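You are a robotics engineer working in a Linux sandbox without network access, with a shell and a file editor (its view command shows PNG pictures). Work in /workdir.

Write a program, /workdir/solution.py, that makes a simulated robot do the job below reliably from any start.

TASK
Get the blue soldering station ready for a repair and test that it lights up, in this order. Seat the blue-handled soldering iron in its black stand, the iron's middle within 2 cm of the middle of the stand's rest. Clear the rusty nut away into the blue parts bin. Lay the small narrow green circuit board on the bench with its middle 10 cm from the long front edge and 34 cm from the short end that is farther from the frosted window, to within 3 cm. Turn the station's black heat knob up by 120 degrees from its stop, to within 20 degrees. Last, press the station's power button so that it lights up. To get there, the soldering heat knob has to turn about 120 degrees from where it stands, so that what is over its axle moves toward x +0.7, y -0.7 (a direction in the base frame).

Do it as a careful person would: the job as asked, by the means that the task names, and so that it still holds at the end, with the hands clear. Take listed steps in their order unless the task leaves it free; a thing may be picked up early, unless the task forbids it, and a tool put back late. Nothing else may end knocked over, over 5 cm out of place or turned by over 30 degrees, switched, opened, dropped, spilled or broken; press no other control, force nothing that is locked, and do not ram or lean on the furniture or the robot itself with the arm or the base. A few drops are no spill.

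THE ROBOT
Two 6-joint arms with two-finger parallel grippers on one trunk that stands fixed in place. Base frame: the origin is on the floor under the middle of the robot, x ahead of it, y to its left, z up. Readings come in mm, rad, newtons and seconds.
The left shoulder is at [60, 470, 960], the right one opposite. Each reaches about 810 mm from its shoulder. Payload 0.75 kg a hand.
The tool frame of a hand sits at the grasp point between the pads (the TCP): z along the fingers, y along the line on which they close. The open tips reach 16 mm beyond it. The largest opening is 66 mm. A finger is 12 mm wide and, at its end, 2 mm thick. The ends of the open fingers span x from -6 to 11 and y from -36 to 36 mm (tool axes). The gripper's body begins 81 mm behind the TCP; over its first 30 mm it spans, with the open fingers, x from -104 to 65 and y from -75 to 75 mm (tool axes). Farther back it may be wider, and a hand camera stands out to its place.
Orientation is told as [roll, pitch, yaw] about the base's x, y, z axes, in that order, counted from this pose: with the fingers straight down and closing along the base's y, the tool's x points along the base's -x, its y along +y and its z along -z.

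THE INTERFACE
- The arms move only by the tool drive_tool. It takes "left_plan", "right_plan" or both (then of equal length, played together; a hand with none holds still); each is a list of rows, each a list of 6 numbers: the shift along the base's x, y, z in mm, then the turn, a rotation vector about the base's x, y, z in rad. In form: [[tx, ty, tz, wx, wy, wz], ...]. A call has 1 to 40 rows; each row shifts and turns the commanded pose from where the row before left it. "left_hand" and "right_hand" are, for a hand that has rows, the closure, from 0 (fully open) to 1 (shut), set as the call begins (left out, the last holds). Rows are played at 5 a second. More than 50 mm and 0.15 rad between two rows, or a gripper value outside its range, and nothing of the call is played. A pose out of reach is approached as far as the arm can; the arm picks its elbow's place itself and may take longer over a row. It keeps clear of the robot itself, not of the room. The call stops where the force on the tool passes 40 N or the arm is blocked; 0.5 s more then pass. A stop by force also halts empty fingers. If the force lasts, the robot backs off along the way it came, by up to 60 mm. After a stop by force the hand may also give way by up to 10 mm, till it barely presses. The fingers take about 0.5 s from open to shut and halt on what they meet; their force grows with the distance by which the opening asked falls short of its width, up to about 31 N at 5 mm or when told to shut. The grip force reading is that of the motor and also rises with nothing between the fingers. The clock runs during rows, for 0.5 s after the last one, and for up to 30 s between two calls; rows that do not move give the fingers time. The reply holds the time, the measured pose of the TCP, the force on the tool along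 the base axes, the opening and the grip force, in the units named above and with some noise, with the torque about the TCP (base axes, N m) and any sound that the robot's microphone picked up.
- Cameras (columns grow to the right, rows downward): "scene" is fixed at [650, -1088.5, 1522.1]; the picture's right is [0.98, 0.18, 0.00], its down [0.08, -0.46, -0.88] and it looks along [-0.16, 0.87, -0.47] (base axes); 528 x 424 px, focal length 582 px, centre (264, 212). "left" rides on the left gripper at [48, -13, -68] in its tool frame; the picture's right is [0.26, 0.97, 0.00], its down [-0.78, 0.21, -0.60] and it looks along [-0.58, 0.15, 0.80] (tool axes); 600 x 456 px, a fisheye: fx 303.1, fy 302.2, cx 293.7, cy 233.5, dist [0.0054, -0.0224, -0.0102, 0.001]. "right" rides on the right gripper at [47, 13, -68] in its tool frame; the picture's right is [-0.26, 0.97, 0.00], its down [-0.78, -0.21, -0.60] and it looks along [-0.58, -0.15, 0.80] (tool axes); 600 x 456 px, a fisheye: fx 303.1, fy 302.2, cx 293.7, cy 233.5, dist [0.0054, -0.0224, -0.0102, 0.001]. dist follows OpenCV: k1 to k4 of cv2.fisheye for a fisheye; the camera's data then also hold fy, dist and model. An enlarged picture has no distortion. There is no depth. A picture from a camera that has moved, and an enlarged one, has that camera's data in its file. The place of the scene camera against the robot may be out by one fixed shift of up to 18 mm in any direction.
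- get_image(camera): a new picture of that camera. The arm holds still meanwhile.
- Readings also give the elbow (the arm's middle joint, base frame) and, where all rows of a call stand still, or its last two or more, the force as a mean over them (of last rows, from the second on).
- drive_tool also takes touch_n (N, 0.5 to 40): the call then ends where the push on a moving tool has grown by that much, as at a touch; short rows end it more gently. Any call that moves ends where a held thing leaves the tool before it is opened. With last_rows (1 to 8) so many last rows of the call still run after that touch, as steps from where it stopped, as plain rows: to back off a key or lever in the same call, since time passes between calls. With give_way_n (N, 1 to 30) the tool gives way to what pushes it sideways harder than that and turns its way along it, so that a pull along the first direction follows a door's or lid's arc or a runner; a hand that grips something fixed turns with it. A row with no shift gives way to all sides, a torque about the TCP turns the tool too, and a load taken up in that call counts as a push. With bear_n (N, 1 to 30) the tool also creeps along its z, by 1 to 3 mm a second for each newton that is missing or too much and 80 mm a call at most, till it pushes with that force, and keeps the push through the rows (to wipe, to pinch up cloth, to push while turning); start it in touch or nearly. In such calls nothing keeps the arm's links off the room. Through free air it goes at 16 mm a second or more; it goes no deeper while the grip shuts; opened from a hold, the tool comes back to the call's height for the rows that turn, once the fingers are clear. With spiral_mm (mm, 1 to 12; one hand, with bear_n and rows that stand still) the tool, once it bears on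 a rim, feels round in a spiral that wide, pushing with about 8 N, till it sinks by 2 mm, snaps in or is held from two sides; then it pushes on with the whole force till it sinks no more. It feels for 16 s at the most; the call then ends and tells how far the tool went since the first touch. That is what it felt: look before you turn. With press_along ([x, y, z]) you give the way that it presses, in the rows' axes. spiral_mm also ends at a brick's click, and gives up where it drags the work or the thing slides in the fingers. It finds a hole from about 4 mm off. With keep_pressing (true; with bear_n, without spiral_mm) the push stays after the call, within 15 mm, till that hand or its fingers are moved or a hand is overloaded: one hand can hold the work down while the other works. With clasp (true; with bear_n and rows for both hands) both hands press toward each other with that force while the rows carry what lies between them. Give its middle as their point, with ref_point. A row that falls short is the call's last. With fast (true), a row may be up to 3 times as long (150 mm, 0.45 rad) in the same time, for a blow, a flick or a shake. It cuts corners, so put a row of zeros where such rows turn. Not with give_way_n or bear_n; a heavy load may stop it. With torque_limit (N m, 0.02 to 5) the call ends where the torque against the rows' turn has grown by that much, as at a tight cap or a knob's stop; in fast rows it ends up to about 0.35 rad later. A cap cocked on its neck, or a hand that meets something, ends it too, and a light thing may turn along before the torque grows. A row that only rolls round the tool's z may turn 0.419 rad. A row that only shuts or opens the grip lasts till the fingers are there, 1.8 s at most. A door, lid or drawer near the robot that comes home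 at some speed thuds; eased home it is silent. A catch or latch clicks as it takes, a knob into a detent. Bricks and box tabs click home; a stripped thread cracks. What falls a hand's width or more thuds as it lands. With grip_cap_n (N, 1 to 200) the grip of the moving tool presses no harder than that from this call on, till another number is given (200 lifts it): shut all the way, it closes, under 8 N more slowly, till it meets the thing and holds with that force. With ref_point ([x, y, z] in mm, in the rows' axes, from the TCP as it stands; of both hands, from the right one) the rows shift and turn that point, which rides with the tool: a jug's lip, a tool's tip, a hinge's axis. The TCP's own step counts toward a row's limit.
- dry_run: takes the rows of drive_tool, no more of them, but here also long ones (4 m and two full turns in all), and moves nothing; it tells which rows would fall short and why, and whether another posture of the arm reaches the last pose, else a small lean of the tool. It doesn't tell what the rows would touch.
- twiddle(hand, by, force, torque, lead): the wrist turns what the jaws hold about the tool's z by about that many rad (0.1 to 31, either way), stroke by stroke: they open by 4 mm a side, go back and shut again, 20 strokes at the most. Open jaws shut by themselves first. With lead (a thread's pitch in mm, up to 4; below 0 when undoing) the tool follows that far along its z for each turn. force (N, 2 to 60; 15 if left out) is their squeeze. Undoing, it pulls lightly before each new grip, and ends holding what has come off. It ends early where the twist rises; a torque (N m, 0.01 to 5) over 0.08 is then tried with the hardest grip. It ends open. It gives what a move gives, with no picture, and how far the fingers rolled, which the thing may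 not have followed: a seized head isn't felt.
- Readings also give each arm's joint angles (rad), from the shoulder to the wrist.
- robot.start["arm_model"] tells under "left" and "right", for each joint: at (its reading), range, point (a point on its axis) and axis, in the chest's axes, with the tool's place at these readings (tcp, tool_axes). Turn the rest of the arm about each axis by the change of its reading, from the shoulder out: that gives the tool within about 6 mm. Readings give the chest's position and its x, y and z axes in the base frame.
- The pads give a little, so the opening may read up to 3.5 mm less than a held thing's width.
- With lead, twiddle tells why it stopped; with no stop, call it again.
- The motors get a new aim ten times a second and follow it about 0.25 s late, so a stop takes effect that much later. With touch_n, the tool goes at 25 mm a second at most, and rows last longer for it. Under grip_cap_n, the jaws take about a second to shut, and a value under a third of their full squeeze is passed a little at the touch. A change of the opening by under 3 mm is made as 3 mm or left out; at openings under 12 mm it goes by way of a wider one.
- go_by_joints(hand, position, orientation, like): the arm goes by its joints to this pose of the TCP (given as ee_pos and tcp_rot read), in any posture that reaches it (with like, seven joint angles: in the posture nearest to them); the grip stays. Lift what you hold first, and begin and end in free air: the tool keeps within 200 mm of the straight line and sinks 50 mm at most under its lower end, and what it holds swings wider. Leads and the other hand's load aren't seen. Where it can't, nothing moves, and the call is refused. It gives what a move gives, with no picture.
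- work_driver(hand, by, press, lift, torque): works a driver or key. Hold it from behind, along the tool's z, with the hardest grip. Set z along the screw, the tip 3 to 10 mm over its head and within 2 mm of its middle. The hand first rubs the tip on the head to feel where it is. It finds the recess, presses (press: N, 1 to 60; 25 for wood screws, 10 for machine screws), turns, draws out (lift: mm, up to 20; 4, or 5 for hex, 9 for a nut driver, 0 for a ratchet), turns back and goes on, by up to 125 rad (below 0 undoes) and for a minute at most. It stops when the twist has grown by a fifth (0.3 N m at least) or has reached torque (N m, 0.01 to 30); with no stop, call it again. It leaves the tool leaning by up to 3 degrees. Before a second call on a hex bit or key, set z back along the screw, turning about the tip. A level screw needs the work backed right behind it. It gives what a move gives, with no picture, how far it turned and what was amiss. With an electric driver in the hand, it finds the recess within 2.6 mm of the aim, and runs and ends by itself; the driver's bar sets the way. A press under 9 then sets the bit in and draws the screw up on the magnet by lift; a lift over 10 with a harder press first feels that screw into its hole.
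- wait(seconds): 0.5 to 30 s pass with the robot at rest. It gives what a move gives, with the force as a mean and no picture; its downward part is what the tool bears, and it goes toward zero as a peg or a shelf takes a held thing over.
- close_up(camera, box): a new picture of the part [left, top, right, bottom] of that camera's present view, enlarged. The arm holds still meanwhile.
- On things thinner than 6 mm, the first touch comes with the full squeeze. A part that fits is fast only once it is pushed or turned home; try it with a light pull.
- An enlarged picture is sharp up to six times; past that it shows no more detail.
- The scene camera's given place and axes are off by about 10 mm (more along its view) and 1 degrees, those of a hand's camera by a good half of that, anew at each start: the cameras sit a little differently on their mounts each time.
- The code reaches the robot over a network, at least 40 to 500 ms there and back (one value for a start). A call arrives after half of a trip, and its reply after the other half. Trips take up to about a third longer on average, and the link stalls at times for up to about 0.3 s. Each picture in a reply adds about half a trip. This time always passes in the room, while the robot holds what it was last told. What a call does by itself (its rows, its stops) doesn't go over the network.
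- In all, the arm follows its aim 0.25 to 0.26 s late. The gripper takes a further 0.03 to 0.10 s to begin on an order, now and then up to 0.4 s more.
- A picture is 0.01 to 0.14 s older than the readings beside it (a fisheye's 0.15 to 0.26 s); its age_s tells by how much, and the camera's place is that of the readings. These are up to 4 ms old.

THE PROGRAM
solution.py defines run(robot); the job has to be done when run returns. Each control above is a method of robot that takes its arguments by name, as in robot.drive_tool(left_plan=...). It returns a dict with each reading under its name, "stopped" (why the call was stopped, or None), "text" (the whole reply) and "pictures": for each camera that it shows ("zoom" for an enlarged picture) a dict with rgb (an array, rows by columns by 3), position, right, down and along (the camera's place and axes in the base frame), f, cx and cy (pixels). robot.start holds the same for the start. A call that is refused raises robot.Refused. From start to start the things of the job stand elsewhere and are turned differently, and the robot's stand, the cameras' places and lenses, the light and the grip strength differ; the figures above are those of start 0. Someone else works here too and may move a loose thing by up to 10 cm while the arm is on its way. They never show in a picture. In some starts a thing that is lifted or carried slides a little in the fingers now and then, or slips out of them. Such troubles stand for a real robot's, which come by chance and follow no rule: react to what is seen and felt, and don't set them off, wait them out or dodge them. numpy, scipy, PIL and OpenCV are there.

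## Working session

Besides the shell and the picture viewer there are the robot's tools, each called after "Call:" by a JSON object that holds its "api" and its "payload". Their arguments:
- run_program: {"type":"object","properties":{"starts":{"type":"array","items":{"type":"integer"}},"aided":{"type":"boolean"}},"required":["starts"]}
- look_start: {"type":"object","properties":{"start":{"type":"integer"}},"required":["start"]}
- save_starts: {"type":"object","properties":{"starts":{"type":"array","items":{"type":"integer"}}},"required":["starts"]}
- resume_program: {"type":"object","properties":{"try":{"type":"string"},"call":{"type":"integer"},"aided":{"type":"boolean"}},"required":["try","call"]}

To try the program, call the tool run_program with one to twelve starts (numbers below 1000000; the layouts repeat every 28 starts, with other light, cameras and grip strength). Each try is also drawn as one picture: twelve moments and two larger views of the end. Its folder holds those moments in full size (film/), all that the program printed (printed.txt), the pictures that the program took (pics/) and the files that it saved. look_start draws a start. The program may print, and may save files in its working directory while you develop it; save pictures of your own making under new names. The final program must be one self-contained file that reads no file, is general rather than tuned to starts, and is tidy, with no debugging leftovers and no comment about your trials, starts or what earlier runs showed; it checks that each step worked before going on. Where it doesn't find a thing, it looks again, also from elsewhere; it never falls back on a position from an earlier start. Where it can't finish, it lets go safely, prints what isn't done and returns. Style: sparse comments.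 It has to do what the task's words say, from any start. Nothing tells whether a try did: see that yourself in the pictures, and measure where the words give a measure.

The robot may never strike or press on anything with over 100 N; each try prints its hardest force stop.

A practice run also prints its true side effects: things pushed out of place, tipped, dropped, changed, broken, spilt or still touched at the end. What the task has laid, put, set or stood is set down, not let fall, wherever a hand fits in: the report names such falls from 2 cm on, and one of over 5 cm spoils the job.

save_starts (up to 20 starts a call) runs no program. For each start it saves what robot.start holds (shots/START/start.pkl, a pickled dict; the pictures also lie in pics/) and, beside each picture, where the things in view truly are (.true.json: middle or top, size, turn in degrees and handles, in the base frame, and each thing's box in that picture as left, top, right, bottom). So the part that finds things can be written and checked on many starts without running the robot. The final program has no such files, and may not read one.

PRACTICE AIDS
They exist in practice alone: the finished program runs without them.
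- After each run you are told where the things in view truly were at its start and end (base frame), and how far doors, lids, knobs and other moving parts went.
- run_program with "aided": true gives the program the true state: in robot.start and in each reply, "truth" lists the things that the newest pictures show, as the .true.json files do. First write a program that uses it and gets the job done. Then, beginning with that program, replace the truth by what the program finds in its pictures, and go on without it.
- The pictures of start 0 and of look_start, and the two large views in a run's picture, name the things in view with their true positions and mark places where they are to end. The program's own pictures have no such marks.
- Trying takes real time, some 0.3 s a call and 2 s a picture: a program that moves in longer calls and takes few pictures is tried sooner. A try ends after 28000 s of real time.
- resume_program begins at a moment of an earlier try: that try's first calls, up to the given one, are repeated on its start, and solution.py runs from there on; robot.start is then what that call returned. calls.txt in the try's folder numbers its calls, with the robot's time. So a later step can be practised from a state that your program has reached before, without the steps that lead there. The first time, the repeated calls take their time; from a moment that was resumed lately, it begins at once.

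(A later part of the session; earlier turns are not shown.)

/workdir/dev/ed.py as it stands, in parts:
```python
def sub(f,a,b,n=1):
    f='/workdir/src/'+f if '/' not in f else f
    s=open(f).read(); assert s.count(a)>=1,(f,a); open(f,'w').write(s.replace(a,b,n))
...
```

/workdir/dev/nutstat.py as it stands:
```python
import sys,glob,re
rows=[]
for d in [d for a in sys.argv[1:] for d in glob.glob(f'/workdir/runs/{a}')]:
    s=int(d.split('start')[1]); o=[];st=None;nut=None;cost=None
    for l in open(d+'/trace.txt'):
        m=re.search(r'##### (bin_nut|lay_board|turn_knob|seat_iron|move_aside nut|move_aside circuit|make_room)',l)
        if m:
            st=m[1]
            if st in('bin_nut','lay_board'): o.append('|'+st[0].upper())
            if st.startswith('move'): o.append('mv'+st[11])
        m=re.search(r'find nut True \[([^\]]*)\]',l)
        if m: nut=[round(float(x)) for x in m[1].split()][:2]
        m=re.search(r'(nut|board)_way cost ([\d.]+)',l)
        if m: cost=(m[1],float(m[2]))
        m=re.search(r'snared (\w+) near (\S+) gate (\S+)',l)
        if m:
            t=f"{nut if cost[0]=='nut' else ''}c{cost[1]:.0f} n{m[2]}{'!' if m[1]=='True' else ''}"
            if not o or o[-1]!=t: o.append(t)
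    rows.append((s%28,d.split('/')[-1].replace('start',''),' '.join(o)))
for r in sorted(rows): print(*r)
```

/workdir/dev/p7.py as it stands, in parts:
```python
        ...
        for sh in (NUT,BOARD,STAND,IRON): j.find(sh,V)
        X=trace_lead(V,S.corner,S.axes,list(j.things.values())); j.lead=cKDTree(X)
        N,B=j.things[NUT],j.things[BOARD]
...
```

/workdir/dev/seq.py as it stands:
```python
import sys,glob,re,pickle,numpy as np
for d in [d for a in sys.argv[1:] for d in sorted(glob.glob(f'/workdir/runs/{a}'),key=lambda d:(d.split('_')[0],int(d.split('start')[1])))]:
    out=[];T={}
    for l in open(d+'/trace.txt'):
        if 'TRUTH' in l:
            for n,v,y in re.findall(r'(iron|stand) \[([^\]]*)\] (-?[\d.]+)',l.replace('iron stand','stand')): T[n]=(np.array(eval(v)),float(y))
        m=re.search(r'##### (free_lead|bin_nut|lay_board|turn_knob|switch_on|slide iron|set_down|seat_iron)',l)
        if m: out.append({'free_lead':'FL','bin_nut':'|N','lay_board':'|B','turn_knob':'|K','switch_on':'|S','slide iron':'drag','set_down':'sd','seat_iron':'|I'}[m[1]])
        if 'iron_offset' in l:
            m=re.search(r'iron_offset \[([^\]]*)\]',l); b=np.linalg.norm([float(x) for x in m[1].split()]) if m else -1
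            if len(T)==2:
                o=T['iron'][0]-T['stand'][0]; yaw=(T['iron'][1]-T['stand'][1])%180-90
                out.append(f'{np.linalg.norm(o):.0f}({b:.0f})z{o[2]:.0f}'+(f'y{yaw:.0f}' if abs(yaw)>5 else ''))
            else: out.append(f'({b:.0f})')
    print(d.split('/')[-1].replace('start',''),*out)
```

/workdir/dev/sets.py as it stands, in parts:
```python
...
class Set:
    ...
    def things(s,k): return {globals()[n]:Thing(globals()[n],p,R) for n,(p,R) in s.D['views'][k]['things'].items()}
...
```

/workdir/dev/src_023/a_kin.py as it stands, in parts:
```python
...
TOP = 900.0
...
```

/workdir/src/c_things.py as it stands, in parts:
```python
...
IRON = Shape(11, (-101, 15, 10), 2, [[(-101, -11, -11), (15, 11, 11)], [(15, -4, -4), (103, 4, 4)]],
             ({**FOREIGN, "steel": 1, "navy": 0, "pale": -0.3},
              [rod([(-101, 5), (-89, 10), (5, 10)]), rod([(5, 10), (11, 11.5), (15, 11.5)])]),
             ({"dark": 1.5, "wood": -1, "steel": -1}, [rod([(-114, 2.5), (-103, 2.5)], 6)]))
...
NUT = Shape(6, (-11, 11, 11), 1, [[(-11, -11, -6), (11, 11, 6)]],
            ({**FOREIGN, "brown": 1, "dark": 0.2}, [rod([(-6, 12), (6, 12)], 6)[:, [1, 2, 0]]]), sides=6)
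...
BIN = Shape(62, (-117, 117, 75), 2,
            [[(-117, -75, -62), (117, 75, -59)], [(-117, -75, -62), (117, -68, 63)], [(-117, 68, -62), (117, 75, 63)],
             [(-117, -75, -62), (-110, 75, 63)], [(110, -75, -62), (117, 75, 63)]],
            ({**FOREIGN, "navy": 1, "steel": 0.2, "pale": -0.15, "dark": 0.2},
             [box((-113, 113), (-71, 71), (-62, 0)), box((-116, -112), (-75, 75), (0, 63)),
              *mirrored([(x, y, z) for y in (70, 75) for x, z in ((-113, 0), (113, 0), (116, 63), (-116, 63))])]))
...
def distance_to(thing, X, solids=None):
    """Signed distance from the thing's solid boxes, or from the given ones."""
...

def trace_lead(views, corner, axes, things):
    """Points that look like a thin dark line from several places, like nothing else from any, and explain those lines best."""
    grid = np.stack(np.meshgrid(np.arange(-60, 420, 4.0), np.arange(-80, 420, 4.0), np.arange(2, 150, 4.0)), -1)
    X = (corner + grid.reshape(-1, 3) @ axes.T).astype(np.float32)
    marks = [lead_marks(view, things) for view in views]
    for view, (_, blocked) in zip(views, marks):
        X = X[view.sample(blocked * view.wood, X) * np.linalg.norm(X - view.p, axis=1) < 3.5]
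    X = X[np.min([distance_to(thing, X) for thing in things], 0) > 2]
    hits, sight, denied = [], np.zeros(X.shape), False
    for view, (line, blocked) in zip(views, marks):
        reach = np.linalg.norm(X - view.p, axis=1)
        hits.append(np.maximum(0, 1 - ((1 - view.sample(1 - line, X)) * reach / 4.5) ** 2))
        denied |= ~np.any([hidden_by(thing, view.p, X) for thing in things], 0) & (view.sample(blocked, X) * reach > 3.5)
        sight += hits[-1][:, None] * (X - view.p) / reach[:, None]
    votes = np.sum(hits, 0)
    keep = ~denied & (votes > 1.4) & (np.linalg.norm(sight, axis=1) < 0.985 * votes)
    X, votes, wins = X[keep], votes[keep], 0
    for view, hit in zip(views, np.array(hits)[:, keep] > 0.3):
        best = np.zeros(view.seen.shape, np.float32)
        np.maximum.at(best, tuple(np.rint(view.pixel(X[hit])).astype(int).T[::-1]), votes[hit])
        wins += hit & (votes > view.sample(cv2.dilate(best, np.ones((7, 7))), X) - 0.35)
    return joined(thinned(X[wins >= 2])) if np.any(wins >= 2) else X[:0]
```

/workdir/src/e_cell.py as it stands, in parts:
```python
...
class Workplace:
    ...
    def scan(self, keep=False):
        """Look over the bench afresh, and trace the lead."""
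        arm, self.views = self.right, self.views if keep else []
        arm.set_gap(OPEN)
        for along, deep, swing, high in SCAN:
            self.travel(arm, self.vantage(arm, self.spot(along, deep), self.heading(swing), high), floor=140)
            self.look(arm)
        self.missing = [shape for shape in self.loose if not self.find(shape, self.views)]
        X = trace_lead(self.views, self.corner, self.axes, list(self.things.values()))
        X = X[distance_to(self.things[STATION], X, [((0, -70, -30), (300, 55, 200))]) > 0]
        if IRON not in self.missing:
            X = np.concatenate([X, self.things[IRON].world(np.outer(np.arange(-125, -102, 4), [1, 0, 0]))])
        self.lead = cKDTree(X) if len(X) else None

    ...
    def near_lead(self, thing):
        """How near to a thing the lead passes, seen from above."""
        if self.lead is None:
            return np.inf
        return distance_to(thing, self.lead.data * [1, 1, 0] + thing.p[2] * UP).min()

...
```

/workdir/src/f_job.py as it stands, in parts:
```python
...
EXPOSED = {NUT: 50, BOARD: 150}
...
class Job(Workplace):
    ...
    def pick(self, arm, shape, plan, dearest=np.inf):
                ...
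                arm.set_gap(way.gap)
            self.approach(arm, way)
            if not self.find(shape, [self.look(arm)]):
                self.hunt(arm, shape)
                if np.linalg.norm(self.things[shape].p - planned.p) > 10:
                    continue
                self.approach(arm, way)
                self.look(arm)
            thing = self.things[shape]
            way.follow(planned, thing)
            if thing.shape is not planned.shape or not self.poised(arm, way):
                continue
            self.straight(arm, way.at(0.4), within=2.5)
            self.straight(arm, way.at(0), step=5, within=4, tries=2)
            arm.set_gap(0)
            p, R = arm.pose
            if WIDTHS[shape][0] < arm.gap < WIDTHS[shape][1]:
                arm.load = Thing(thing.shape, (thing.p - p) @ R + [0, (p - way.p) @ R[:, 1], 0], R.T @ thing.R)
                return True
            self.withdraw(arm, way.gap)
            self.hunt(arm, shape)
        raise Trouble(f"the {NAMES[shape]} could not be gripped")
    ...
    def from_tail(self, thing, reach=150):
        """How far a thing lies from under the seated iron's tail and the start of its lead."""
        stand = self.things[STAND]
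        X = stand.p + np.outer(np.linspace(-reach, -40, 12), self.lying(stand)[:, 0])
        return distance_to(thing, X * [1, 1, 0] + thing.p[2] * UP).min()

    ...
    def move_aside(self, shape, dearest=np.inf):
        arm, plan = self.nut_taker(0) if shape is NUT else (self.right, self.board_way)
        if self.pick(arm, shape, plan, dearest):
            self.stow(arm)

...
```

View /workdir/dev/a.png

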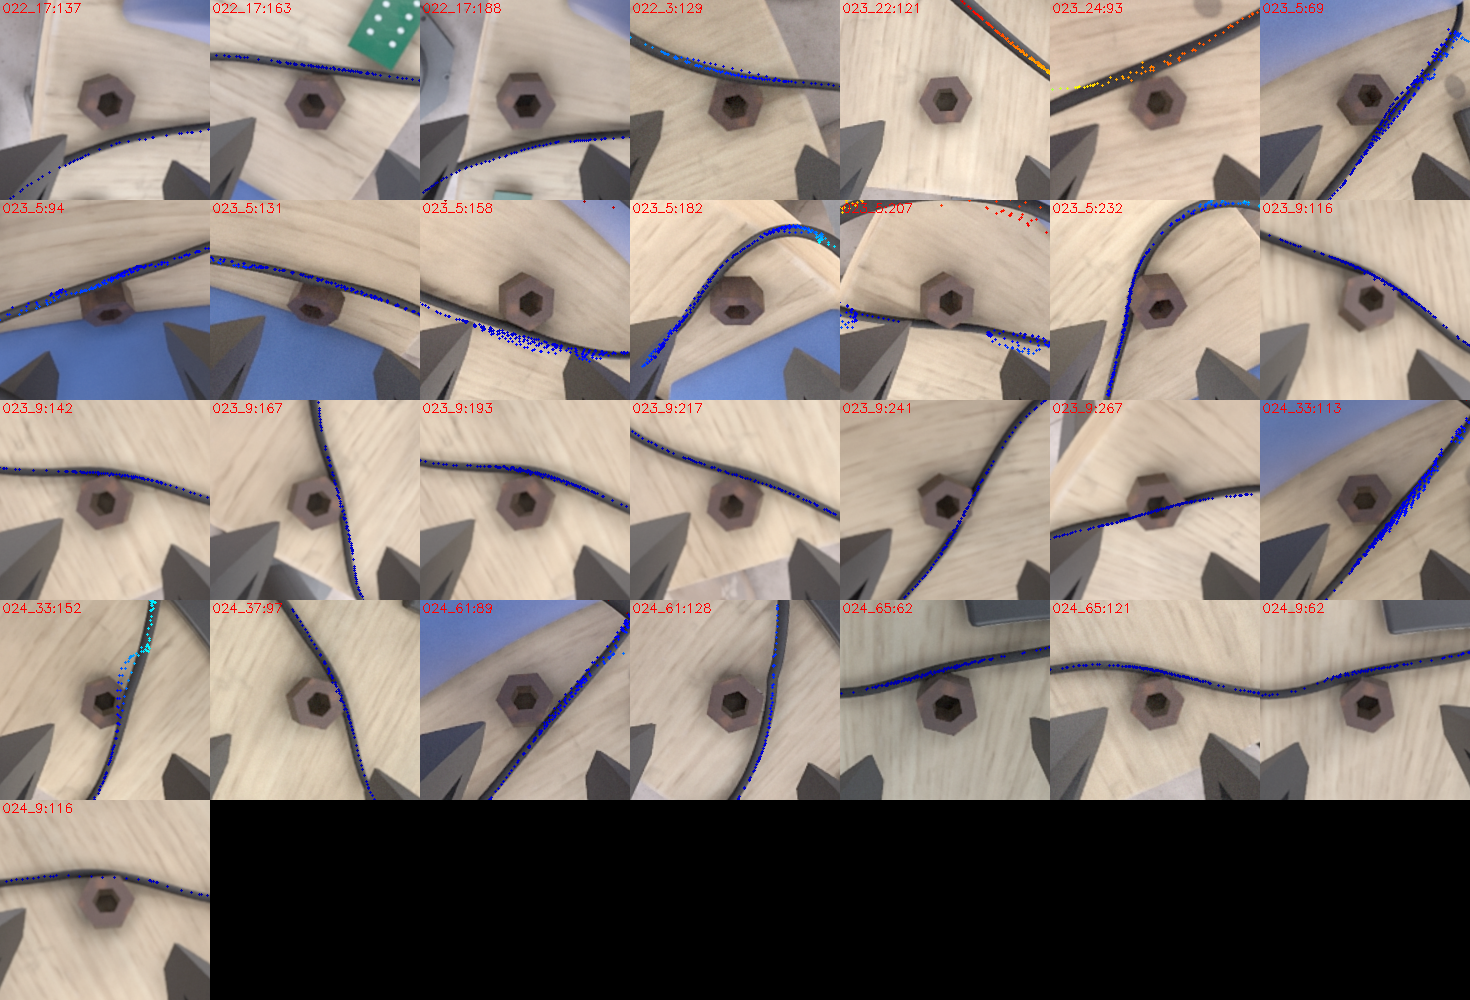

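```bash
cd /workdir; python3 - <<'E'
import sys; sys.path.insert(0,'dev')
from ed import *
sub('c_things.py','''def trace_lead(views''','''def skirting(X, nut):
    """The lead's points, with those that would lie in the nut moved out beside it."""
    outward = (X - nut.p) * [1, 1, 0]
    distance = np.linalg.norm(outward, axis=1, keepdims=True) + 1e-9
    return X + outward / distance * np.maximum(0, 13 - distance) * (X[:, 2:] < TOP + 25)


def trace_lead(views''')
sub('e_cell.py','''        if IRON not in self.missing:
            X = np.concatenate''','''        if NUT in self.loose and NUT not in self.missing:
            X = skirting(X, self.things[NUT])
        if IRON not in self.missing:
            X = np.concatenate''')
sub('f_job.py','''            thing = self.things[shape]
            if self.from_tail(thing, 115) < 12:
                self.move_aside(shape)
            elif self.from_tail(thing) < EXPOSED[shape] and (shape is NUT or self.near_lead(thing) > 5):
''','''            thing = self.things[shape]
            hemmed_in = max(0, 60 - distance_to(self.things[BIN], thing.p))
            if self.from_tail(thing, 115) < 12:
                self.move_aside(shape)
            elif self.from_tail(thing) < EXPOSED[shape] + hemmed_in and (shape is NUT or self.near_lead(thing) > 5):
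''')
sub('/workdir/dev/p7.py',"j.lead=cKDTree(X)","X=skirting(X,j.things[NUT]); j.lead=cKDTree(X)")
E
python3 dev/p7.py 024:33:33:147 024:61:33:122 023:9:33; dev/build.sh; cp -r src dev/src_025
```

```text
024_start33 33 nut near -2 L  25 t22 g33 s0.0 R  11 t32 g46 s0.0 | board near 2   2 t 0 g44 s0.0
024_start33 147 nut near -2 L  54 t 8 g46 s1.0 R  55 t11 g46 s1.0 | board near 67   2 t 0 g44 s0.0
024_start61 33 nut near -1 L  26 t22 g33 s0.0 R  11 t32 g46 s0.0 | board near 3   2 t 0 g44 s0.0
024_start61 122 nut near -0 L  15 t18 g39 s0.1 R  19 t 0 g39 s0.2 | board near 39   2 t 0 g44 s0.0
023_start9 33 nut near -0 L  11 t18 g46 s0.0 R   5 t 0 g46 s0.0 | board near 74   0 t 0 g44 s0.0
```

Call:
{"api": "run_program", "payload": {"starts": [89,117,93,73,87,84,70,78,80,67,64,76], "aided": true}}

```text
start 89: the program ran to its end; ended at 496 s after 216 calls; force stops 0; side effects: none; picture: runs/025_start89/film.png
truly, at the start (base frame, mm): soldering iron middle [533.0, -244.0, 911.0], turned -45.0 degrees; iron stand top [394.0, -109.0, 931.0], turned -55.0 degrees; rusty nut middle [449.0, 28.0, 906.0], turned -42.0 degrees; salvage bin middle [566.0, 113.0, 962.0], turned 135.0 degrees; green circuit board middle [317.0, -91.0, 903.0], turned 45.0 degrees; soldering heat knob middle [635.0, -108.0, 926.0], turned to 0.0 degrees (shut 0.0, open 240.0)
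truly, at the end (base frame, mm): soldering iron middle [385.0, -117.0, 936.0], turned -143.0 degrees; iron stand top [394.0, -109.0, 931.0], turned -55.0 degrees; rusty nut middle [599.0, 71.0, 910.0], turned -83.0 degrees; salvage bin middle [566.0, 113.0, 963.0], turned 135.0 degrees; green circuit board middle [536.0, -259.0, 903.0], turned 44.0 degrees; soldering heat knob middle [634.0, -109.0, 926.0], turned to 118.5 degrees (shut 0.0, open 240.0); soldering iron stand middle [419.0, -92.0, 924.0], turned -55.0 degrees
truly, parts that move: soldering heat knob turns from 0 (shut) to 240 (open) degrees: 0 at the start, 0 to 118.5 on the way, 118.5 at the end; soldering station power button slides from 0 (shut) to 2 (open) mm: -0 at the start, -0 to 1.5 on the way, -0 at the end; left test bench drawer slides from 0 (shut) to 415 (open) mm: 0 at the start, 0 to 0 on the way, 0 at the end

start 117: the program ran to its end; ended at 516 s after 233 calls; force stops 0; side effects: none; picture: runs/025_start117/film.png
truly, at the start (base frame, mm): soldering iron middle [533.0, -244.0, 911.0], turned -45.0 degrees; iron stand top [394.0, -109.0, 931.0], turned -55.0 degrees; rusty nut middle [449.0, 28.0, 906.0], turned -42.0 degrees; salvage bin middle [566.0, 113.0, 962.0], turned 135.0 degrees; green circuit board middle [317.0, -91.0, 903.0], turned 45.0 degrees; soldering heat knob middle [635.0, -108.0, 926.0], turned to 0.0 degrees (shut 0.0, open 240.0); soldering station power button middle [597.0, -62.0, 926.0], slid to -0.0 (shut 0.0, open 2.0); soldering iron stand middle [419.0, -92.0, 924.0], turned -55.0 degrees; soldering iron lead middle [430.0, -53.0, 908.0]
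truly, at the end (base frame, mm): soldering iron middle [385.0, -115.0, 936.0], turned -146.0 degrees; iron stand top [394.0, -109.0, 931.0], turned -55.0 degrees; rusty nut middle [602.0, 75.0, 910.0], turned -68.0 degrees; salvage bin middle [566.0, 113.0, 963.0], turned 135.0 degrees; green circuit board middle [537.0, -259.0, 903.0], turned 46.0 degrees; soldering heat knob middle [634.0, -108.0, 926.0], turned to 117.5 degrees (shut 0.0, open 240.0); soldering station power button middle [596.0, -62.0, 926.0], slid to -0.0 (shut 0.0, open 2.0); soldering iron stand middle [419.0, -92.0, 924.0], turned -55.0 degrees
truly, parts that move: soldering heat knob turns from 0 (shut) to 240 (open) degrees: 0 at the start, 0 to 117.5 on the way, 117.5 at the end; soldering station power button slides from 0 (shut) to 2 (open) mm: -0 at the start, -0 to 0.7 on the way, -0 at the end; left test bench drawer slides from 0 (shut) to 415 (open) mm: 0 at the start, 0 to 0 on the way, 0 at the end

start 93: the program ran to its end; ended at 579 s after 246 calls; force stops 0; side effects: none; picture: runs/025_start93/film.png
truly, at the start (base frame, mm): soldering iron middle [666.0, -244.0, 911.0], turned -45.0 degrees; iron stand top [388.0, -196.0, 931.0], turned -29.0 degrees; rusty nut middle [392.0, -62.0, 906.0], turned 122.0 degrees; salvage bin middle [566.0, 113.0, 962.0], turned 135.0 degrees; green circuit board middle [311.0, -35.0, 903.0], turned 45.0 degrees; soldering heat knob middle [635.0, -109.0, 926.0], turned to 0.0 degrees (shut 0.0, open 240.0); soldering station power button middle [597.0, -62.0, 926.0], slid to -0.0 (shut 0.0, open 2.0); soldering iron stand middle [403.0, -170.0, 924.0], turned -29.0 degrees; soldering iron lead middle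 [476.0, -95.0, 909.0]
truly, at the end (base frame, mm): soldering iron middle [383.0, -210.0, 937.0], turned -117.0 degrees; iron stand top [388.0, -199.0, 931.0], turned -29.0 degrees; rusty nut middle [608.0, 79.0, 910.0], turned -18.0 degrees; salvage bin middle [566.0, 113.0, 963.0], turned 135.0 degrees; green circuit board middle [539.0, -258.0, 903.0], turned 44.0 degrees; soldering heat knob middle [635.0, -109.0, 926.0], turned to 121.5 degrees (shut 0.0, open 240.0); soldering station power button middle [597.0, -63.0, 926.0], slid to -0.0 (shut 0.0, open 2.0); soldering iron stand middle [403.0, -173.0, 924.0], turned -29.0 degrees
truly, parts that move: soldering heat knob turns from 0 (shut) to 240 (open) degrees: 0 at the start, 0 to 121.5 on the way, 121.5 at the end; soldering station power button slides from 0 (shut) to 2 (open) mm: -0 at the start, -0 to 1.5 on the way, -0 at the end; left test bench drawer slides from 0 (shut) to 415 (open) mm: 0 at the start, 0 to 0 on the way, 0 at the end

start 73: the program ran to its end; ended at 676 s after 262 calls; force stops 0; side effects: none; picture: runs/025_start73/film.png
truly, at the start (base frame, mm): soldering iron middle [482.0, -383.0, 911.0], turned -44.0 degrees; iron stand top [490.0, -150.0, 931.0], turned 102.0 degrees; rusty nut middle [407.0, -13.0, 906.0], turned -51.0 degrees; salvage bin middle [566.0, 42.0, 962.0], turned 135.0 degrees; green circuit board middle [338.0, -132.0, 903.0], turned 45.0 degrees; soldering heat knob middle [635.0, -179.0, 926.0], turned to 0.0 degrees (shut 0.0, open 240.0); soldering station power button middle [597.0, -133.0, 926.0], slid to -0.0 (shut 0.0, open 2.0); soldering iron lead middle [407.0, -139.0, 904.0]; soldering iron stand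 middle [460.0, -156.0, 924.0], turned 102.0 degrees
truly, at the end (base frame, mm): soldering iron middle [491.0, -179.0, 936.0], turned -6.0 degrees; iron stand top [478.0, -178.0, 931.0], turned 83.0 degrees; rusty nut middle [593.0, 1.0, 910.0], turned 117.0 degrees; salvage bin middle [566.0, 42.0, 963.0], turned 135.0 degrees; green circuit board middle [537.0, -328.0, 903.0], turned 45.0 degrees; soldering heat knob middle [634.0, -179.0, 926.0], turned to 119.4 degrees (shut 0.0, open 240.0); soldering station power button middle [596.0, -132.0, 926.0], slid to -0.0 (shut 0.0, open 2.0); soldering iron stand middle [449.0, -174.0, 924.0], turned 83.0 degrees; soldering iron lead middle [396.0, -83.0, 909.0]
truly, parts that move: soldering heat knob turns from 0 (shut) to 240 (open) degrees: 0 at the start, 0 to 119.4 on the way, 119.4 at the end; soldering station power button slides from 0 (shut) to 2 (open) mm: -0 at the start, -0 to 0.6 on the way, -0 at the end; left test bench drawer slides from 0 (shut) to 415 (open) mm: 0 at the start, 0 to 0 on the way, 0 at the end

start 87: the program ran to its end; ended at 584 s after 236 calls; force stops 0; side effects: none; picture: runs/025_start87/film.png
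truly, at the start (base frame, mm): soldering iron middle [500.0, -376.0, 911.0], turned -45.0 degrees; iron stand top [354.0, -223.0, 931.0], turned 27.0 degrees; rusty nut middle [322.0, -33.0, 906.0], turned -150.0 degrees; salvage bin middle [535.0, 105.0, 962.0], turned -41.0 degrees; green circuit board middle [252.0, -132.0, 903.0], turned 45.0 degrees; soldering heat knob middle [600.0, -144.0, 926.0], turned to 0.0 degrees (shut 0.0, open 240.0); soldering station power button middle [562.0, -97.0, 926.0], slid to -0.0 (shut 0.0, open 2.0); soldering iron stand middle [340.0, -196.0, 924.0], turned 27.0 degrees; soldering iron lead middle [412.0, -102.0, 904.0]
truly, at the end (base frame, mm): soldering iron middle [366.0, -227.0, 943.0], turned -54.0 degrees; iron stand top [357.0, -221.0, 931.0], turned 28.0 degrees; rusty nut middle [570.0, 73.0, 910.0], turned 161.0 degrees; salvage bin middle [535.0, 105.0, 963.0], turned -41.0 degrees; green circuit board middle [503.0, -293.0, 903.0], turned 46.0 degrees; soldering heat knob middle [600.0, -144.0, 926.0], turned to 117.4 degrees (shut 0.0, open 240.0); soldering station power button middle [562.0, -97.0, 926.0], slid to -0.0 (shut 0.0, open 2.0); soldering iron stand middle [343.0, -195.0, 924.0], turned 28.0 degrees
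truly, parts that move: soldering heat knob turns from 0 (shut) to 240 (open) degrees: 0 at the start, 0 to 117.4 on the way, 117.4 at the end; soldering station power button slides from 0 (shut) to 2 (open) mm: -0 at the start, -0 to 1.4 on the way, -0 at the end; left test bench drawer slides from 0 (shut) to 415 (open) mm: 0 at the start, 0 to 0 on the way, 0 at the end

start 84: the program ran to its end; ended at 633 s after 262 calls; force stops 0; side effects: none; picture: runs/025_start84/film.png
truly, at the start (base frame, mm): soldering iron middle [568.0, -285.0, 911.0], turned -44.0 degrees; iron stand top [514.0, -97.0, 931.0], turned -107.0 degrees; rusty nut middle [449.0, -9.0, 906.0], turned 21.0 degrees; salvage bin middle [628.0, 146.0, 962.0], turned 123.0 degrees; green circuit board middle [405.0, -1.0, 903.0], turned 45.0 degrees; soldering heat knob middle [706.0, -108.0, 926.0], turned to 0.0 degrees (shut 0.0, open 240.0); soldering station power button middle [668.0, -62.0, 926.0], slid to -0.0 (shut 0.0, open 2.0); soldering iron lead middle [527.0, -86.0, 910.0]; soldering iron stand middle [542.0, -105.0, 924.0], turned -107.0 degrees
truly, at the end (base frame, mm): soldering iron middle [527.0, -98.0, 936.0], turned -16.0 degrees; iron stand top [519.0, -97.0, 931.0], turned -107.0 degrees; rusty nut middle [660.0, 103.0, 910.0], turned -168.0 degrees; salvage bin middle [628.0, 146.0, 963.0], turned 123.0 degrees; green circuit board middle [608.0, -259.0, 903.0], turned 45.0 degrees; soldering heat knob middle [707.0, -109.0, 926.0], turned to 115.5 degrees (shut 0.0, open 240.0); soldering station power button middle [668.0, -62.0, 926.0], slid to -0.0 (shut 0.0, open 2.0); soldering iron stand middle [548.0, -106.0, 924.0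], turned -107.0 degrees
truly, parts that move: soldering heat knob turns from 0 (shut) to 240 (open) degrees: 0 at the start, 0 to 115.5 on the way, 115.5 at the end; soldering station power button slides from 0 (shut) to 2 (open) mm: -0 at the start, -0 to 1.4 on the way, -0 at the end; left test bench drawer slides from 0 (shut) to 415 (open) mm: 0 at the start, 0 to 0 on the way, 0 at the end

start 70: the program ran to its end; ended at 471 s after 195 calls; force stops 0; side effects: none; picture: runs/025_start70/film.png
truly, at the start (base frame, mm): soldering iron middle [563.0, -388.0, 911.0], turned -45.0 degrees; iron stand top [416.0, -136.0, 931.0], turned -60.0 degrees; rusty nut middle [395.0, -45.0, 906.0], turned 89.0 degrees; salvage bin middle [539.0, 126.0, 962.0], turned -37.0 degrees; green circuit board middle [327.0, -14.0, 903.0], turned 45.0 degrees; soldering heat knob middle [635.0, -109.0, 926.0], turned to 0.0 degrees (shut 0.0, open 240.0); soldering station power button middle [597.0, -62.0, 926.0], slid to -0.0 (shut 0.0, open 2.0); soldering iron stand middle [442.0, -121.0, 924.0], turned -60.0 degrees; soldering iron lead middle [470.0, -164.0, 904.0]
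truly, at the end (base frame, mm): soldering iron middle [407.0, -141.0, 936.0], turned -150.0 degrees; iron stand top [416.0, -136.0, 931.0], turned -60.0 degrees; rusty nut middle [571.0, 100.0, 910.0], turned 115.0 degrees; salvage bin middle [539.0, 126.0, 963.0], turned -37.0 degrees; green circuit board middle [536.0, -259.0, 903.0], turned 45.0 degrees; soldering heat knob middle [635.0, -109.0, 926.0], turned to 115.2 degrees (shut 0.0, open 240.0); soldering station power button middle [597.0, -62.0, 926.0], slid to -0.0 (shut 0.0, open 2.0); soldering iron stand middle [442.0, -121.0, 924.0], turned -60.0 degrees; soldering iron lead middle [482.0, -82.0, 923.0]
truly, parts that move: soldering heat knob turns from 0 (shut) to 240 (open) degrees: 0 at the start, 0 to 115.2 on the way, 115.2 at the end; soldering station power button slides from 0 (shut) to 2 (open) mm: -0 at the start, -0 to 1.2 on the way, -0 at the end; left test bench drawer slides from 0 (shut) to 415 (open) mm: 0 at the start, 0 to 0 on the way, 0 at the end

start 78: the program ran to its end; ended at 540 s after 215 calls; force stops 0; side effects: none; picture: runs/025_start78/film.png
truly, at the start (base frame, mm): soldering iron middle [570.0, -350.0, 911.0], turned -45.0 degrees; iron stand top [434.0, -191.0, 931.0], turned 94.0 degrees; rusty nut middle [373.0, -74.0, 906.0], turned -35.0 degrees; salvage bin middle [537.0, 54.0, 962.0], turned 143.0 degrees; green circuit board middle [287.0, -158.0, 903.0], turned 45.0 degrees; soldering heat knob middle [635.0, -179.0, 926.0], turned to 0.0 degrees (shut 0.0, open 240.0); soldering station power button middle [597.0, -133.0, 926.0], slid to -0.0 (shut 0.0, open 2.0); soldering iron stand middle [404.0, -193.0, 924.0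], turned 94.0 degrees; soldering iron lead middle [487.0, -129.0, 960.0]
truly, at the end (base frame, mm): soldering iron middle [449.0, -189.0, 936.0], turned 6.0 degrees; iron stand top [437.0, -190.0, 931.0], turned 94.0 degrees; rusty nut middle [579.0, 15.0, 915.0], turned 166.0 degrees; salvage bin middle [537.0, 54.0, 963.0], turned 143.0 degrees; green circuit board middle [537.0, -329.0, 903.0], turned 45.0 degrees; soldering heat knob middle [634.0, -179.0, 926.0], turned to 116.3 degrees (shut 0.0, open 240.0); soldering station power button middle [596.0, -132.0, 926.0], slid to -0.0 (shut 0.0, open 2.0); soldering iron stand middle [407.0, -193.0, 924.0], turned 94.0 degrees; soldering iron lead middle [451.0, -144.0, 936.0]
truly, parts that move: soldering heat knob turns from 0 (shut) to 240 (open) degrees: 0 at the start, 0 to 116.3 on the way, 116.3 at the end; soldering station power button slides from 0 (shut) to 2 (open) mm: -0 at the start, -0 to 1.5 on the way, -0 at the end; left test bench drawer slides from 0 (shut) to 415 (open) mm: 0 at the start, 0 to 0 on the way, 0 at the end

start 80: the program ran to its end; ended at 510 s after 217 calls; force stops 0; side effects: none; picture: runs/025_start80/film.png
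truly, at the start (base frame, mm): soldering iron middle [558.0, -200.0, 911.0], turned -44.0 degrees; iron stand top [338.0, -164.0, 931.0], turned -126.0 degrees; rusty nut middle [423.0, -30.0, 906.0], turned -12.0 degrees; salvage bin middle [566.0, 113.0, 962.0], turned 135.0 degrees; green circuit board middle [285.0, -55.0, 903.0], turned 45.0 degrees; soldering heat knob middle [635.0, -109.0, 926.0], turned to 0.0 degrees (shut 0.0, open 240.0); soldering station power button middle [597.0, -62.0, 926.0], slid to -0.0 (shut 0.0, open 2.0); soldering iron stand middle [363.0, -182.0, 924.0], turned -126.0 degrees; soldering iron lead middle [485.0, -17.0, 956.0]
truly, at the end (base frame, mm): soldering iron middle [346.0, -172.0, 939.0], turned -39.0 degrees; iron stand top [341.0, -166.0, 931.0], turned -126.0 degrees; rusty nut middle [596.0, 86.0, 910.0], turned -103.0 degrees; salvage bin middle [566.0, 113.0, 963.0], turned 135.0 degrees; green circuit board middle [538.0, -257.0, 903.0], turned 45.0 degrees; soldering heat knob middle [636.0, -109.0, 926.0], turned to 119.8 degrees (shut 0.0, open 240.0); soldering station power button middle [598.0, -63.0, 926.0], slid to -0.0 (shut 0.0, open 2.0); soldering iron stand middle [365.0, -184.0, 924.0], turned -126.0 degrees
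truly, parts that move: soldering heat knob turns from 0 (shut) to 240 (open) degrees: 0 at the start, 0 to 119.8 on the way, 119.8 at the end; soldering station power button slides from 0 (shut) to 2 (open) mm: -0 at the start, -0 to 0.6 on the way, -0 at the end; left test bench drawer slides from 0 (shut) to 415 (open) mm: 0 at the start, 0 to 0 on the way, 0 at the end

start 67: the program ran to its end; ended at 574 s after 253 calls; force stops 0; side effects: none; picture: runs/025_start67/film.png
truly, at the start (base frame, mm): soldering iron middle [589.0, -178.0, 911.0], turned -45.0 degrees; iron stand top [507.0, -32.0, 931.0], turned 132.0 degrees; rusty nut middle [392.0, 37.0, 906.0], turned -133.0 degrees; salvage bin middle [592.0, 175.0, 962.0], turned 136.0 degrees; green circuit board middle [346.0, -73.0, 903.0], turned 45.0 degrees; soldering heat knob middle [671.0, -73.0, 926.0], turned to 0.0 degrees (shut 0.0, open 240.0); soldering station power button middle [632.0, -27.0, 926.0], slid to -0.0 (shut 0.0, open 2.0)
truly, at the end (base frame, mm): soldering iron middle [486.0, -62.0, 938.0], turned -138.0 degrees; iron stand top [491.0, -56.0, 931.0], turned 129.0 degrees; rusty nut middle [625.0, 136.0, 910.0], turned -26.0 degrees; salvage bin middle [591.0, 174.0, 963.0], turned 136.0 degrees; green circuit board middle [571.0, -225.0, 903.0], turned 15.0 degrees; soldering heat knob middle [669.0, -74.0, 926.0], turned to 117.4 degrees (shut 0.0, open 240.0); soldering station power button middle [631.0, -27.0, 926.0], slid to -0.0 (shut 0.0, open 2.0); soldering iron stand middle [468.0, -75.0, 924.0], turned 129.0 degrees
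truly, parts that move: soldering heat knob turns from 0 (shut) to 240 (open) degrees: 0 at the start, 0 to 117.4 on the way, 117.4 at the end; soldering station power button slides from 0 (shut) to 2 (open) mm: -0 at the start, -0 to 1.5 on the way, -0 at the end; left test bench drawer slides from 0 (shut) to 415 (open) mm: 0 at the start, 0 to 0 on the way, 0 at the end

start 64: the program ran to its end; ended at 798 s after 303 calls; force stops 4, the hardest at 40 N; side effects: none; picture: runs/025_start64/film.png
truly, at the start (base frame, mm): soldering iron middle [597.0, -289.0, 911.0], turned -45.0 degrees; iron stand top [469.0, -54.0, 931.0], turned 153.0 degrees; rusty nut middle [470.0, 132.0, 906.0], turned -177.0 degrees; salvage bin middle [616.0, 204.0, 962.0], turned 134.0 degrees; green circuit board middle [402.0, 36.0, 903.0], turned 45.0 degrees; soldering heat knob middle [706.0, -38.0, 926.0], turned to 0.0 degrees (shut 0.0, open 240.0); soldering station power button middle [668.0, 9.0, 926.0], slid to -0.0 (shut 0.0, open 2.0)
truly, at the end (base frame, mm): soldering iron middle [462.0, -66.0, 936.0], turned -118.0 degrees; iron stand top [465.0, -59.0, 931.0], turned 153.0 degrees; rusty nut middle [655.0, 170.0, 910.0], turned -83.0 degrees; salvage bin middle [616.0, 204.0, 963.0], turned 134.0 degrees; green circuit board middle [609.0, -189.0, 903.0], turned 44.0 degrees; soldering heat knob middle [709.0, -41.0, 926.0], turned to 112.7 degrees (shut 0.0, open 240.0); soldering station power button middle [670.0, 5.0, 926.0], slid to -0.0 (shut 0.0, open 2.0); soldering iron stand middle [451.0, -86.0, 924.0], turned 153.0 degrees
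truly, parts that move: soldering heat knob turns from 0 (shut) to 240 (open) degrees: 0 at the start, 0 to 112.8 on the way, 112.7 at the end; soldering station power button slides from 0 (shut) to 2 (open) mm: -0 at the start, -0 to 1.3 on the way, -0 at the end; left test bench drawer slides from 0 (shut) to 415 (open) mm: 0 at the start, 0 to 0 on the way, 0 at the end

start 76: the program ran to its end; ended at 706 s after 262 calls; force stops 0; side effects: none; picture: runs/025_start76/film.png
truly, at the start (base frame, mm): soldering iron middle [509.0, -286.0, 911.0], turned -45.0 degrees; iron stand top [452.0, -35.0, 931.0], turned 135.0 degrees; rusty nut middle [429.0, 44.0, 906.0], turned -124.0 degrees; salvage bin middle [566.0, 113.0, 962.0], turned 135.0 degrees; green circuit board middle [285.0, -60.0, 903.0], turned 45.0 degrees; soldering heat knob middle [635.0, -109.0, 926.0], turned to 0.0 degrees (shut 0.0, open 240.0); soldering station power button middle [597.0, -62.0, 926.0], slid to -0.0 (shut 0.0, open 2.0); soldering iron lead middle [473.0, -146.0, 908.0]; soldering iron stand middle [431.0, -57.0, 924.0], turned 135.0 degrees
truly, at the end (base frame, mm): soldering iron middle [423.0, -68.0, 938.0], turned -153.0 degrees; iron stand top [430.0, -67.0, 931.0], turned 123.0 degrees; rusty nut middle [607.0, 94.0, 910.0], turned -6.0 degrees; salvage bin middle [564.0, 119.0, 963.0], turned 133.0 degrees; green circuit board middle [536.0, -257.0, 903.0], turned 45.0 degrees; soldering heat knob middle [633.0, -106.0, 926.0], turned to 121.3 degrees (shut 0.0, open 240.0); soldering station power button middle [596.0, -58.0, 926.0], slid to -0.0 (shut 0.0, open 2.0); soldering iron stand middle [405.0, -83.0, 924.0],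 turned 123.0 degrees
truly, parts that move: soldering heat knob turns from 0 (shut) to 240 (open) degrees: 0 at the start, 0 to 121.3 on the way, 121.3 at the end; soldering station power button slides from 0 (shut) to 2 (open) mm: -0 at the start, -0 to 0.7 on the way, -0 at the end; left test bench drawer slides from 0 (shut) to 415 (open) mm: 0 at the start, 0 to 0 on the way, 0 at the end
```

View /workdir/runs/025_start76/film.png

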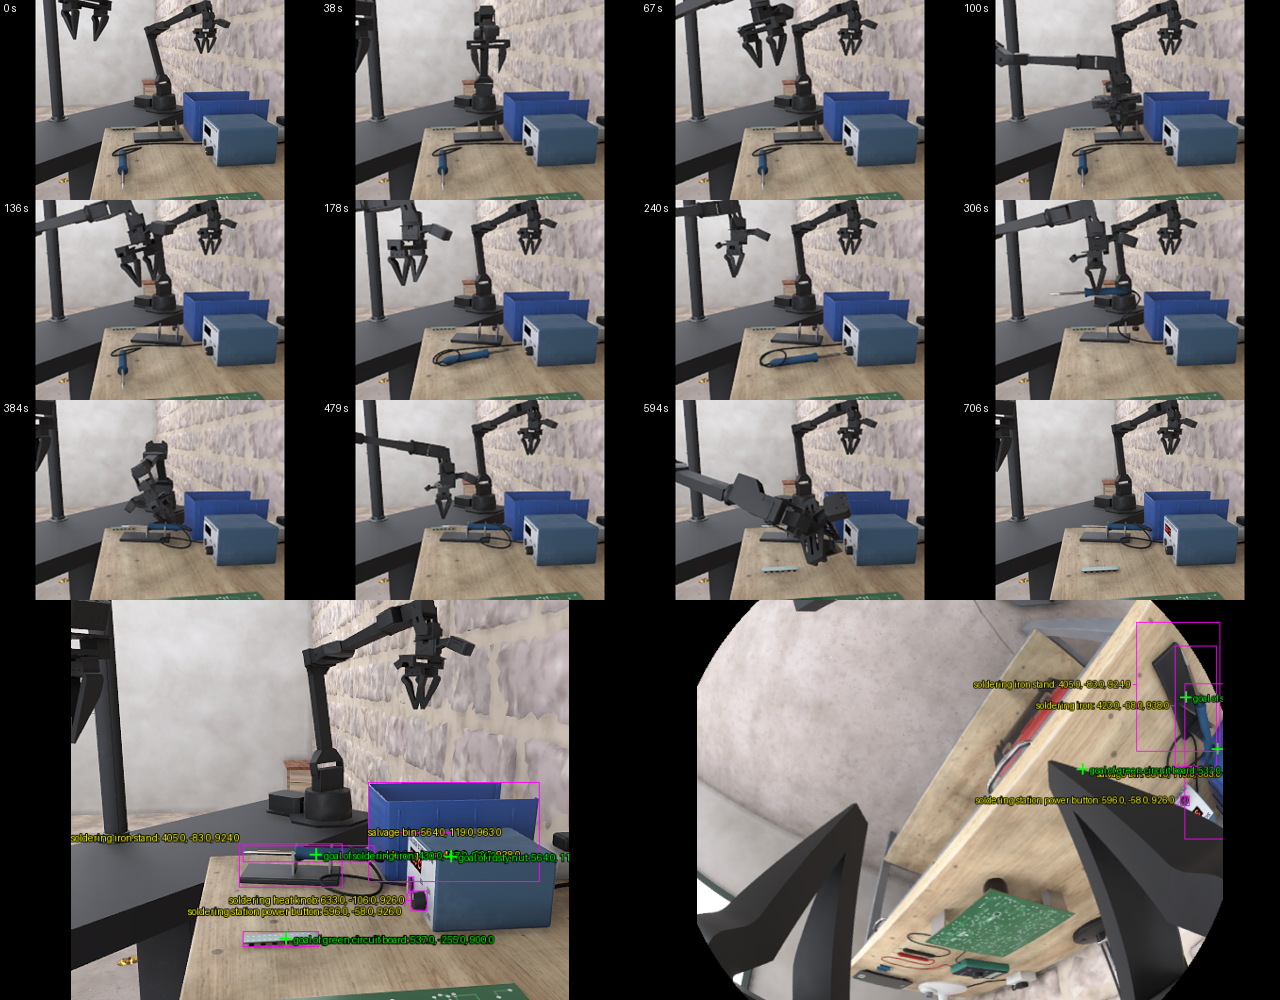

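```bash
cd /workdir; python3 dev/seq.py '025*'; python3 dev/nutstat.py '025*'; tail -3 runs/025_start76/printed.txt | cut -c1-300; grep -h "^calls" runs/025*/trace.txt | tr '\n' ';'
```

```text
025_64 sd 268(267)z-20y72 |I sd 279(278)z-20y70 sd 284(282)z-20y77 9(9)z5 |N 9(11)z5 |B 9(10)z5 |K 9(9)z5 |S 9(9)z5
025_67 158(158)z-20y-82 sd 158(157)z-20y-82 |I 9(9)z6 |N 10(9)z7 |B 10(10)z7 |K 10(9)z7 |S 10(10)z7
025_70 |I 11(11)z5 |N 11(12)z5 |B 11(12)z5 |K 11(12)z5 |S 11(11)z5
025_73 205(204)z-20y-37 |I 14(12)z5 14(12)z5 14(12)z5 |N 14(12)z5 |B 14(13)z5 |K 14(13)z5 |S 14(12)z5
025_76 230(230)z-20y-72 |I sd 127(129)z-20y33 sd 150(149)z-20y26 10(12)z7y-6 |N 10(10)z7y-6 |B 10(12)z7y-6 |K 10(11)z7y-6 |S 10(11)z7y-6
025_78 sd 210(210)z-20y-47 |I 13(11)z5 |N 13(13)z5 |B 13(12)z5 |K 13(13)z5 |S 13(12)z5
025_80 sd 224(224)z-20y-8 |I 11(10)z8 |N 11(12)z8 |B 11(12)z8 |K 11(11)z8 |S 11(12)z8
025_84 sd 197(195)z-20y-27 |I 9(10)z5 |N 9(10)z5 9(8)z5 |B 9(8)z5 |K 9(9)z5 |S 9(9)z5
025_87 sd 212(210)z-20y18 |I 16(15)z12y8 |N 16(15)z12y8 |B 16(15)z12y8 |K 16(21)z12y8 16(16)z12y8 |S 16(15)z12y8
025_89 sd 195(195)z-20y-80 |I 13(14)z5 |N 13(13)z5 |B 13(14)z5 |K 13(13)z5 |S 13(13)z5
025_93 sd 283(280)z-20y74 sd 283(281)z-20y74 |I 14(12)z5 |N 13(13)z6 |B 13(13)z6 |K 13(13)z6 |S 13(13)z6
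025_117 sd 195(195)z-20y-80 |I 12(13)z5 |N 12(12)z5 |B 12(12)z5 |K 12(12)z5 |S 12(11)z5
0 025_84 mvc c2 n92 |B [52, 164]c8 n6! [27, 171]c2 n25 |L c1 n97
3 025_87 mvc c1 n44 |B [27, 158]c3 n6 |L c0 n125
5 025_117 mvn [77, 241]c11 n-1 |B [60, 163]c2 n49 |L c3 n108
5 025_89 mvn [76, 242]c11 n-0 |B [62, 162]c2 n54 |L c2 n115
8 025_64 mvc c3 n137 |B [18, 234]c3 n84 |L c3 n69
9 025_93 mvc c0 n75 mvn [100, 137]c7 n-2 |B [44, 140]c6 n-1 |L c0 n241
11 025_67 mvc c0 n14 |B [30, 161]c0 n42 |L c0 n185
14 025_70 |B [90, 154]c3 n9 |L c0 n76
17 025_73 mvc c6 n-3! mvc c0 n-3! |B [26, 232]c9 n7 |L c0 n23
20 025_76 |B [52, 240]c5 n71 |L c0 n154
22 025_78 mvc c0 n91 |B [45, 164]c6 n58 |L c17 n3
24 025_80 mvc c0 n81 |B [99, 181]c26 n0 |L c0 n285
calls 234 real 587 cpu 56;calls 304 real 822 cpu 67;calls 254 real 652 cpu 62;calls 196 real 518 cpu 45;calls 263 real 697 cpu 58;calls 263 real 777 cpu 71;calls 216 real 604 cpu 51;calls 218 real 573 cpu 51;calls 263 real 678 cpu 54;calls 237 real 646 cpu 60;calls 217 real 571 cpu 55;calls 247 real 641 cpu 54;
```

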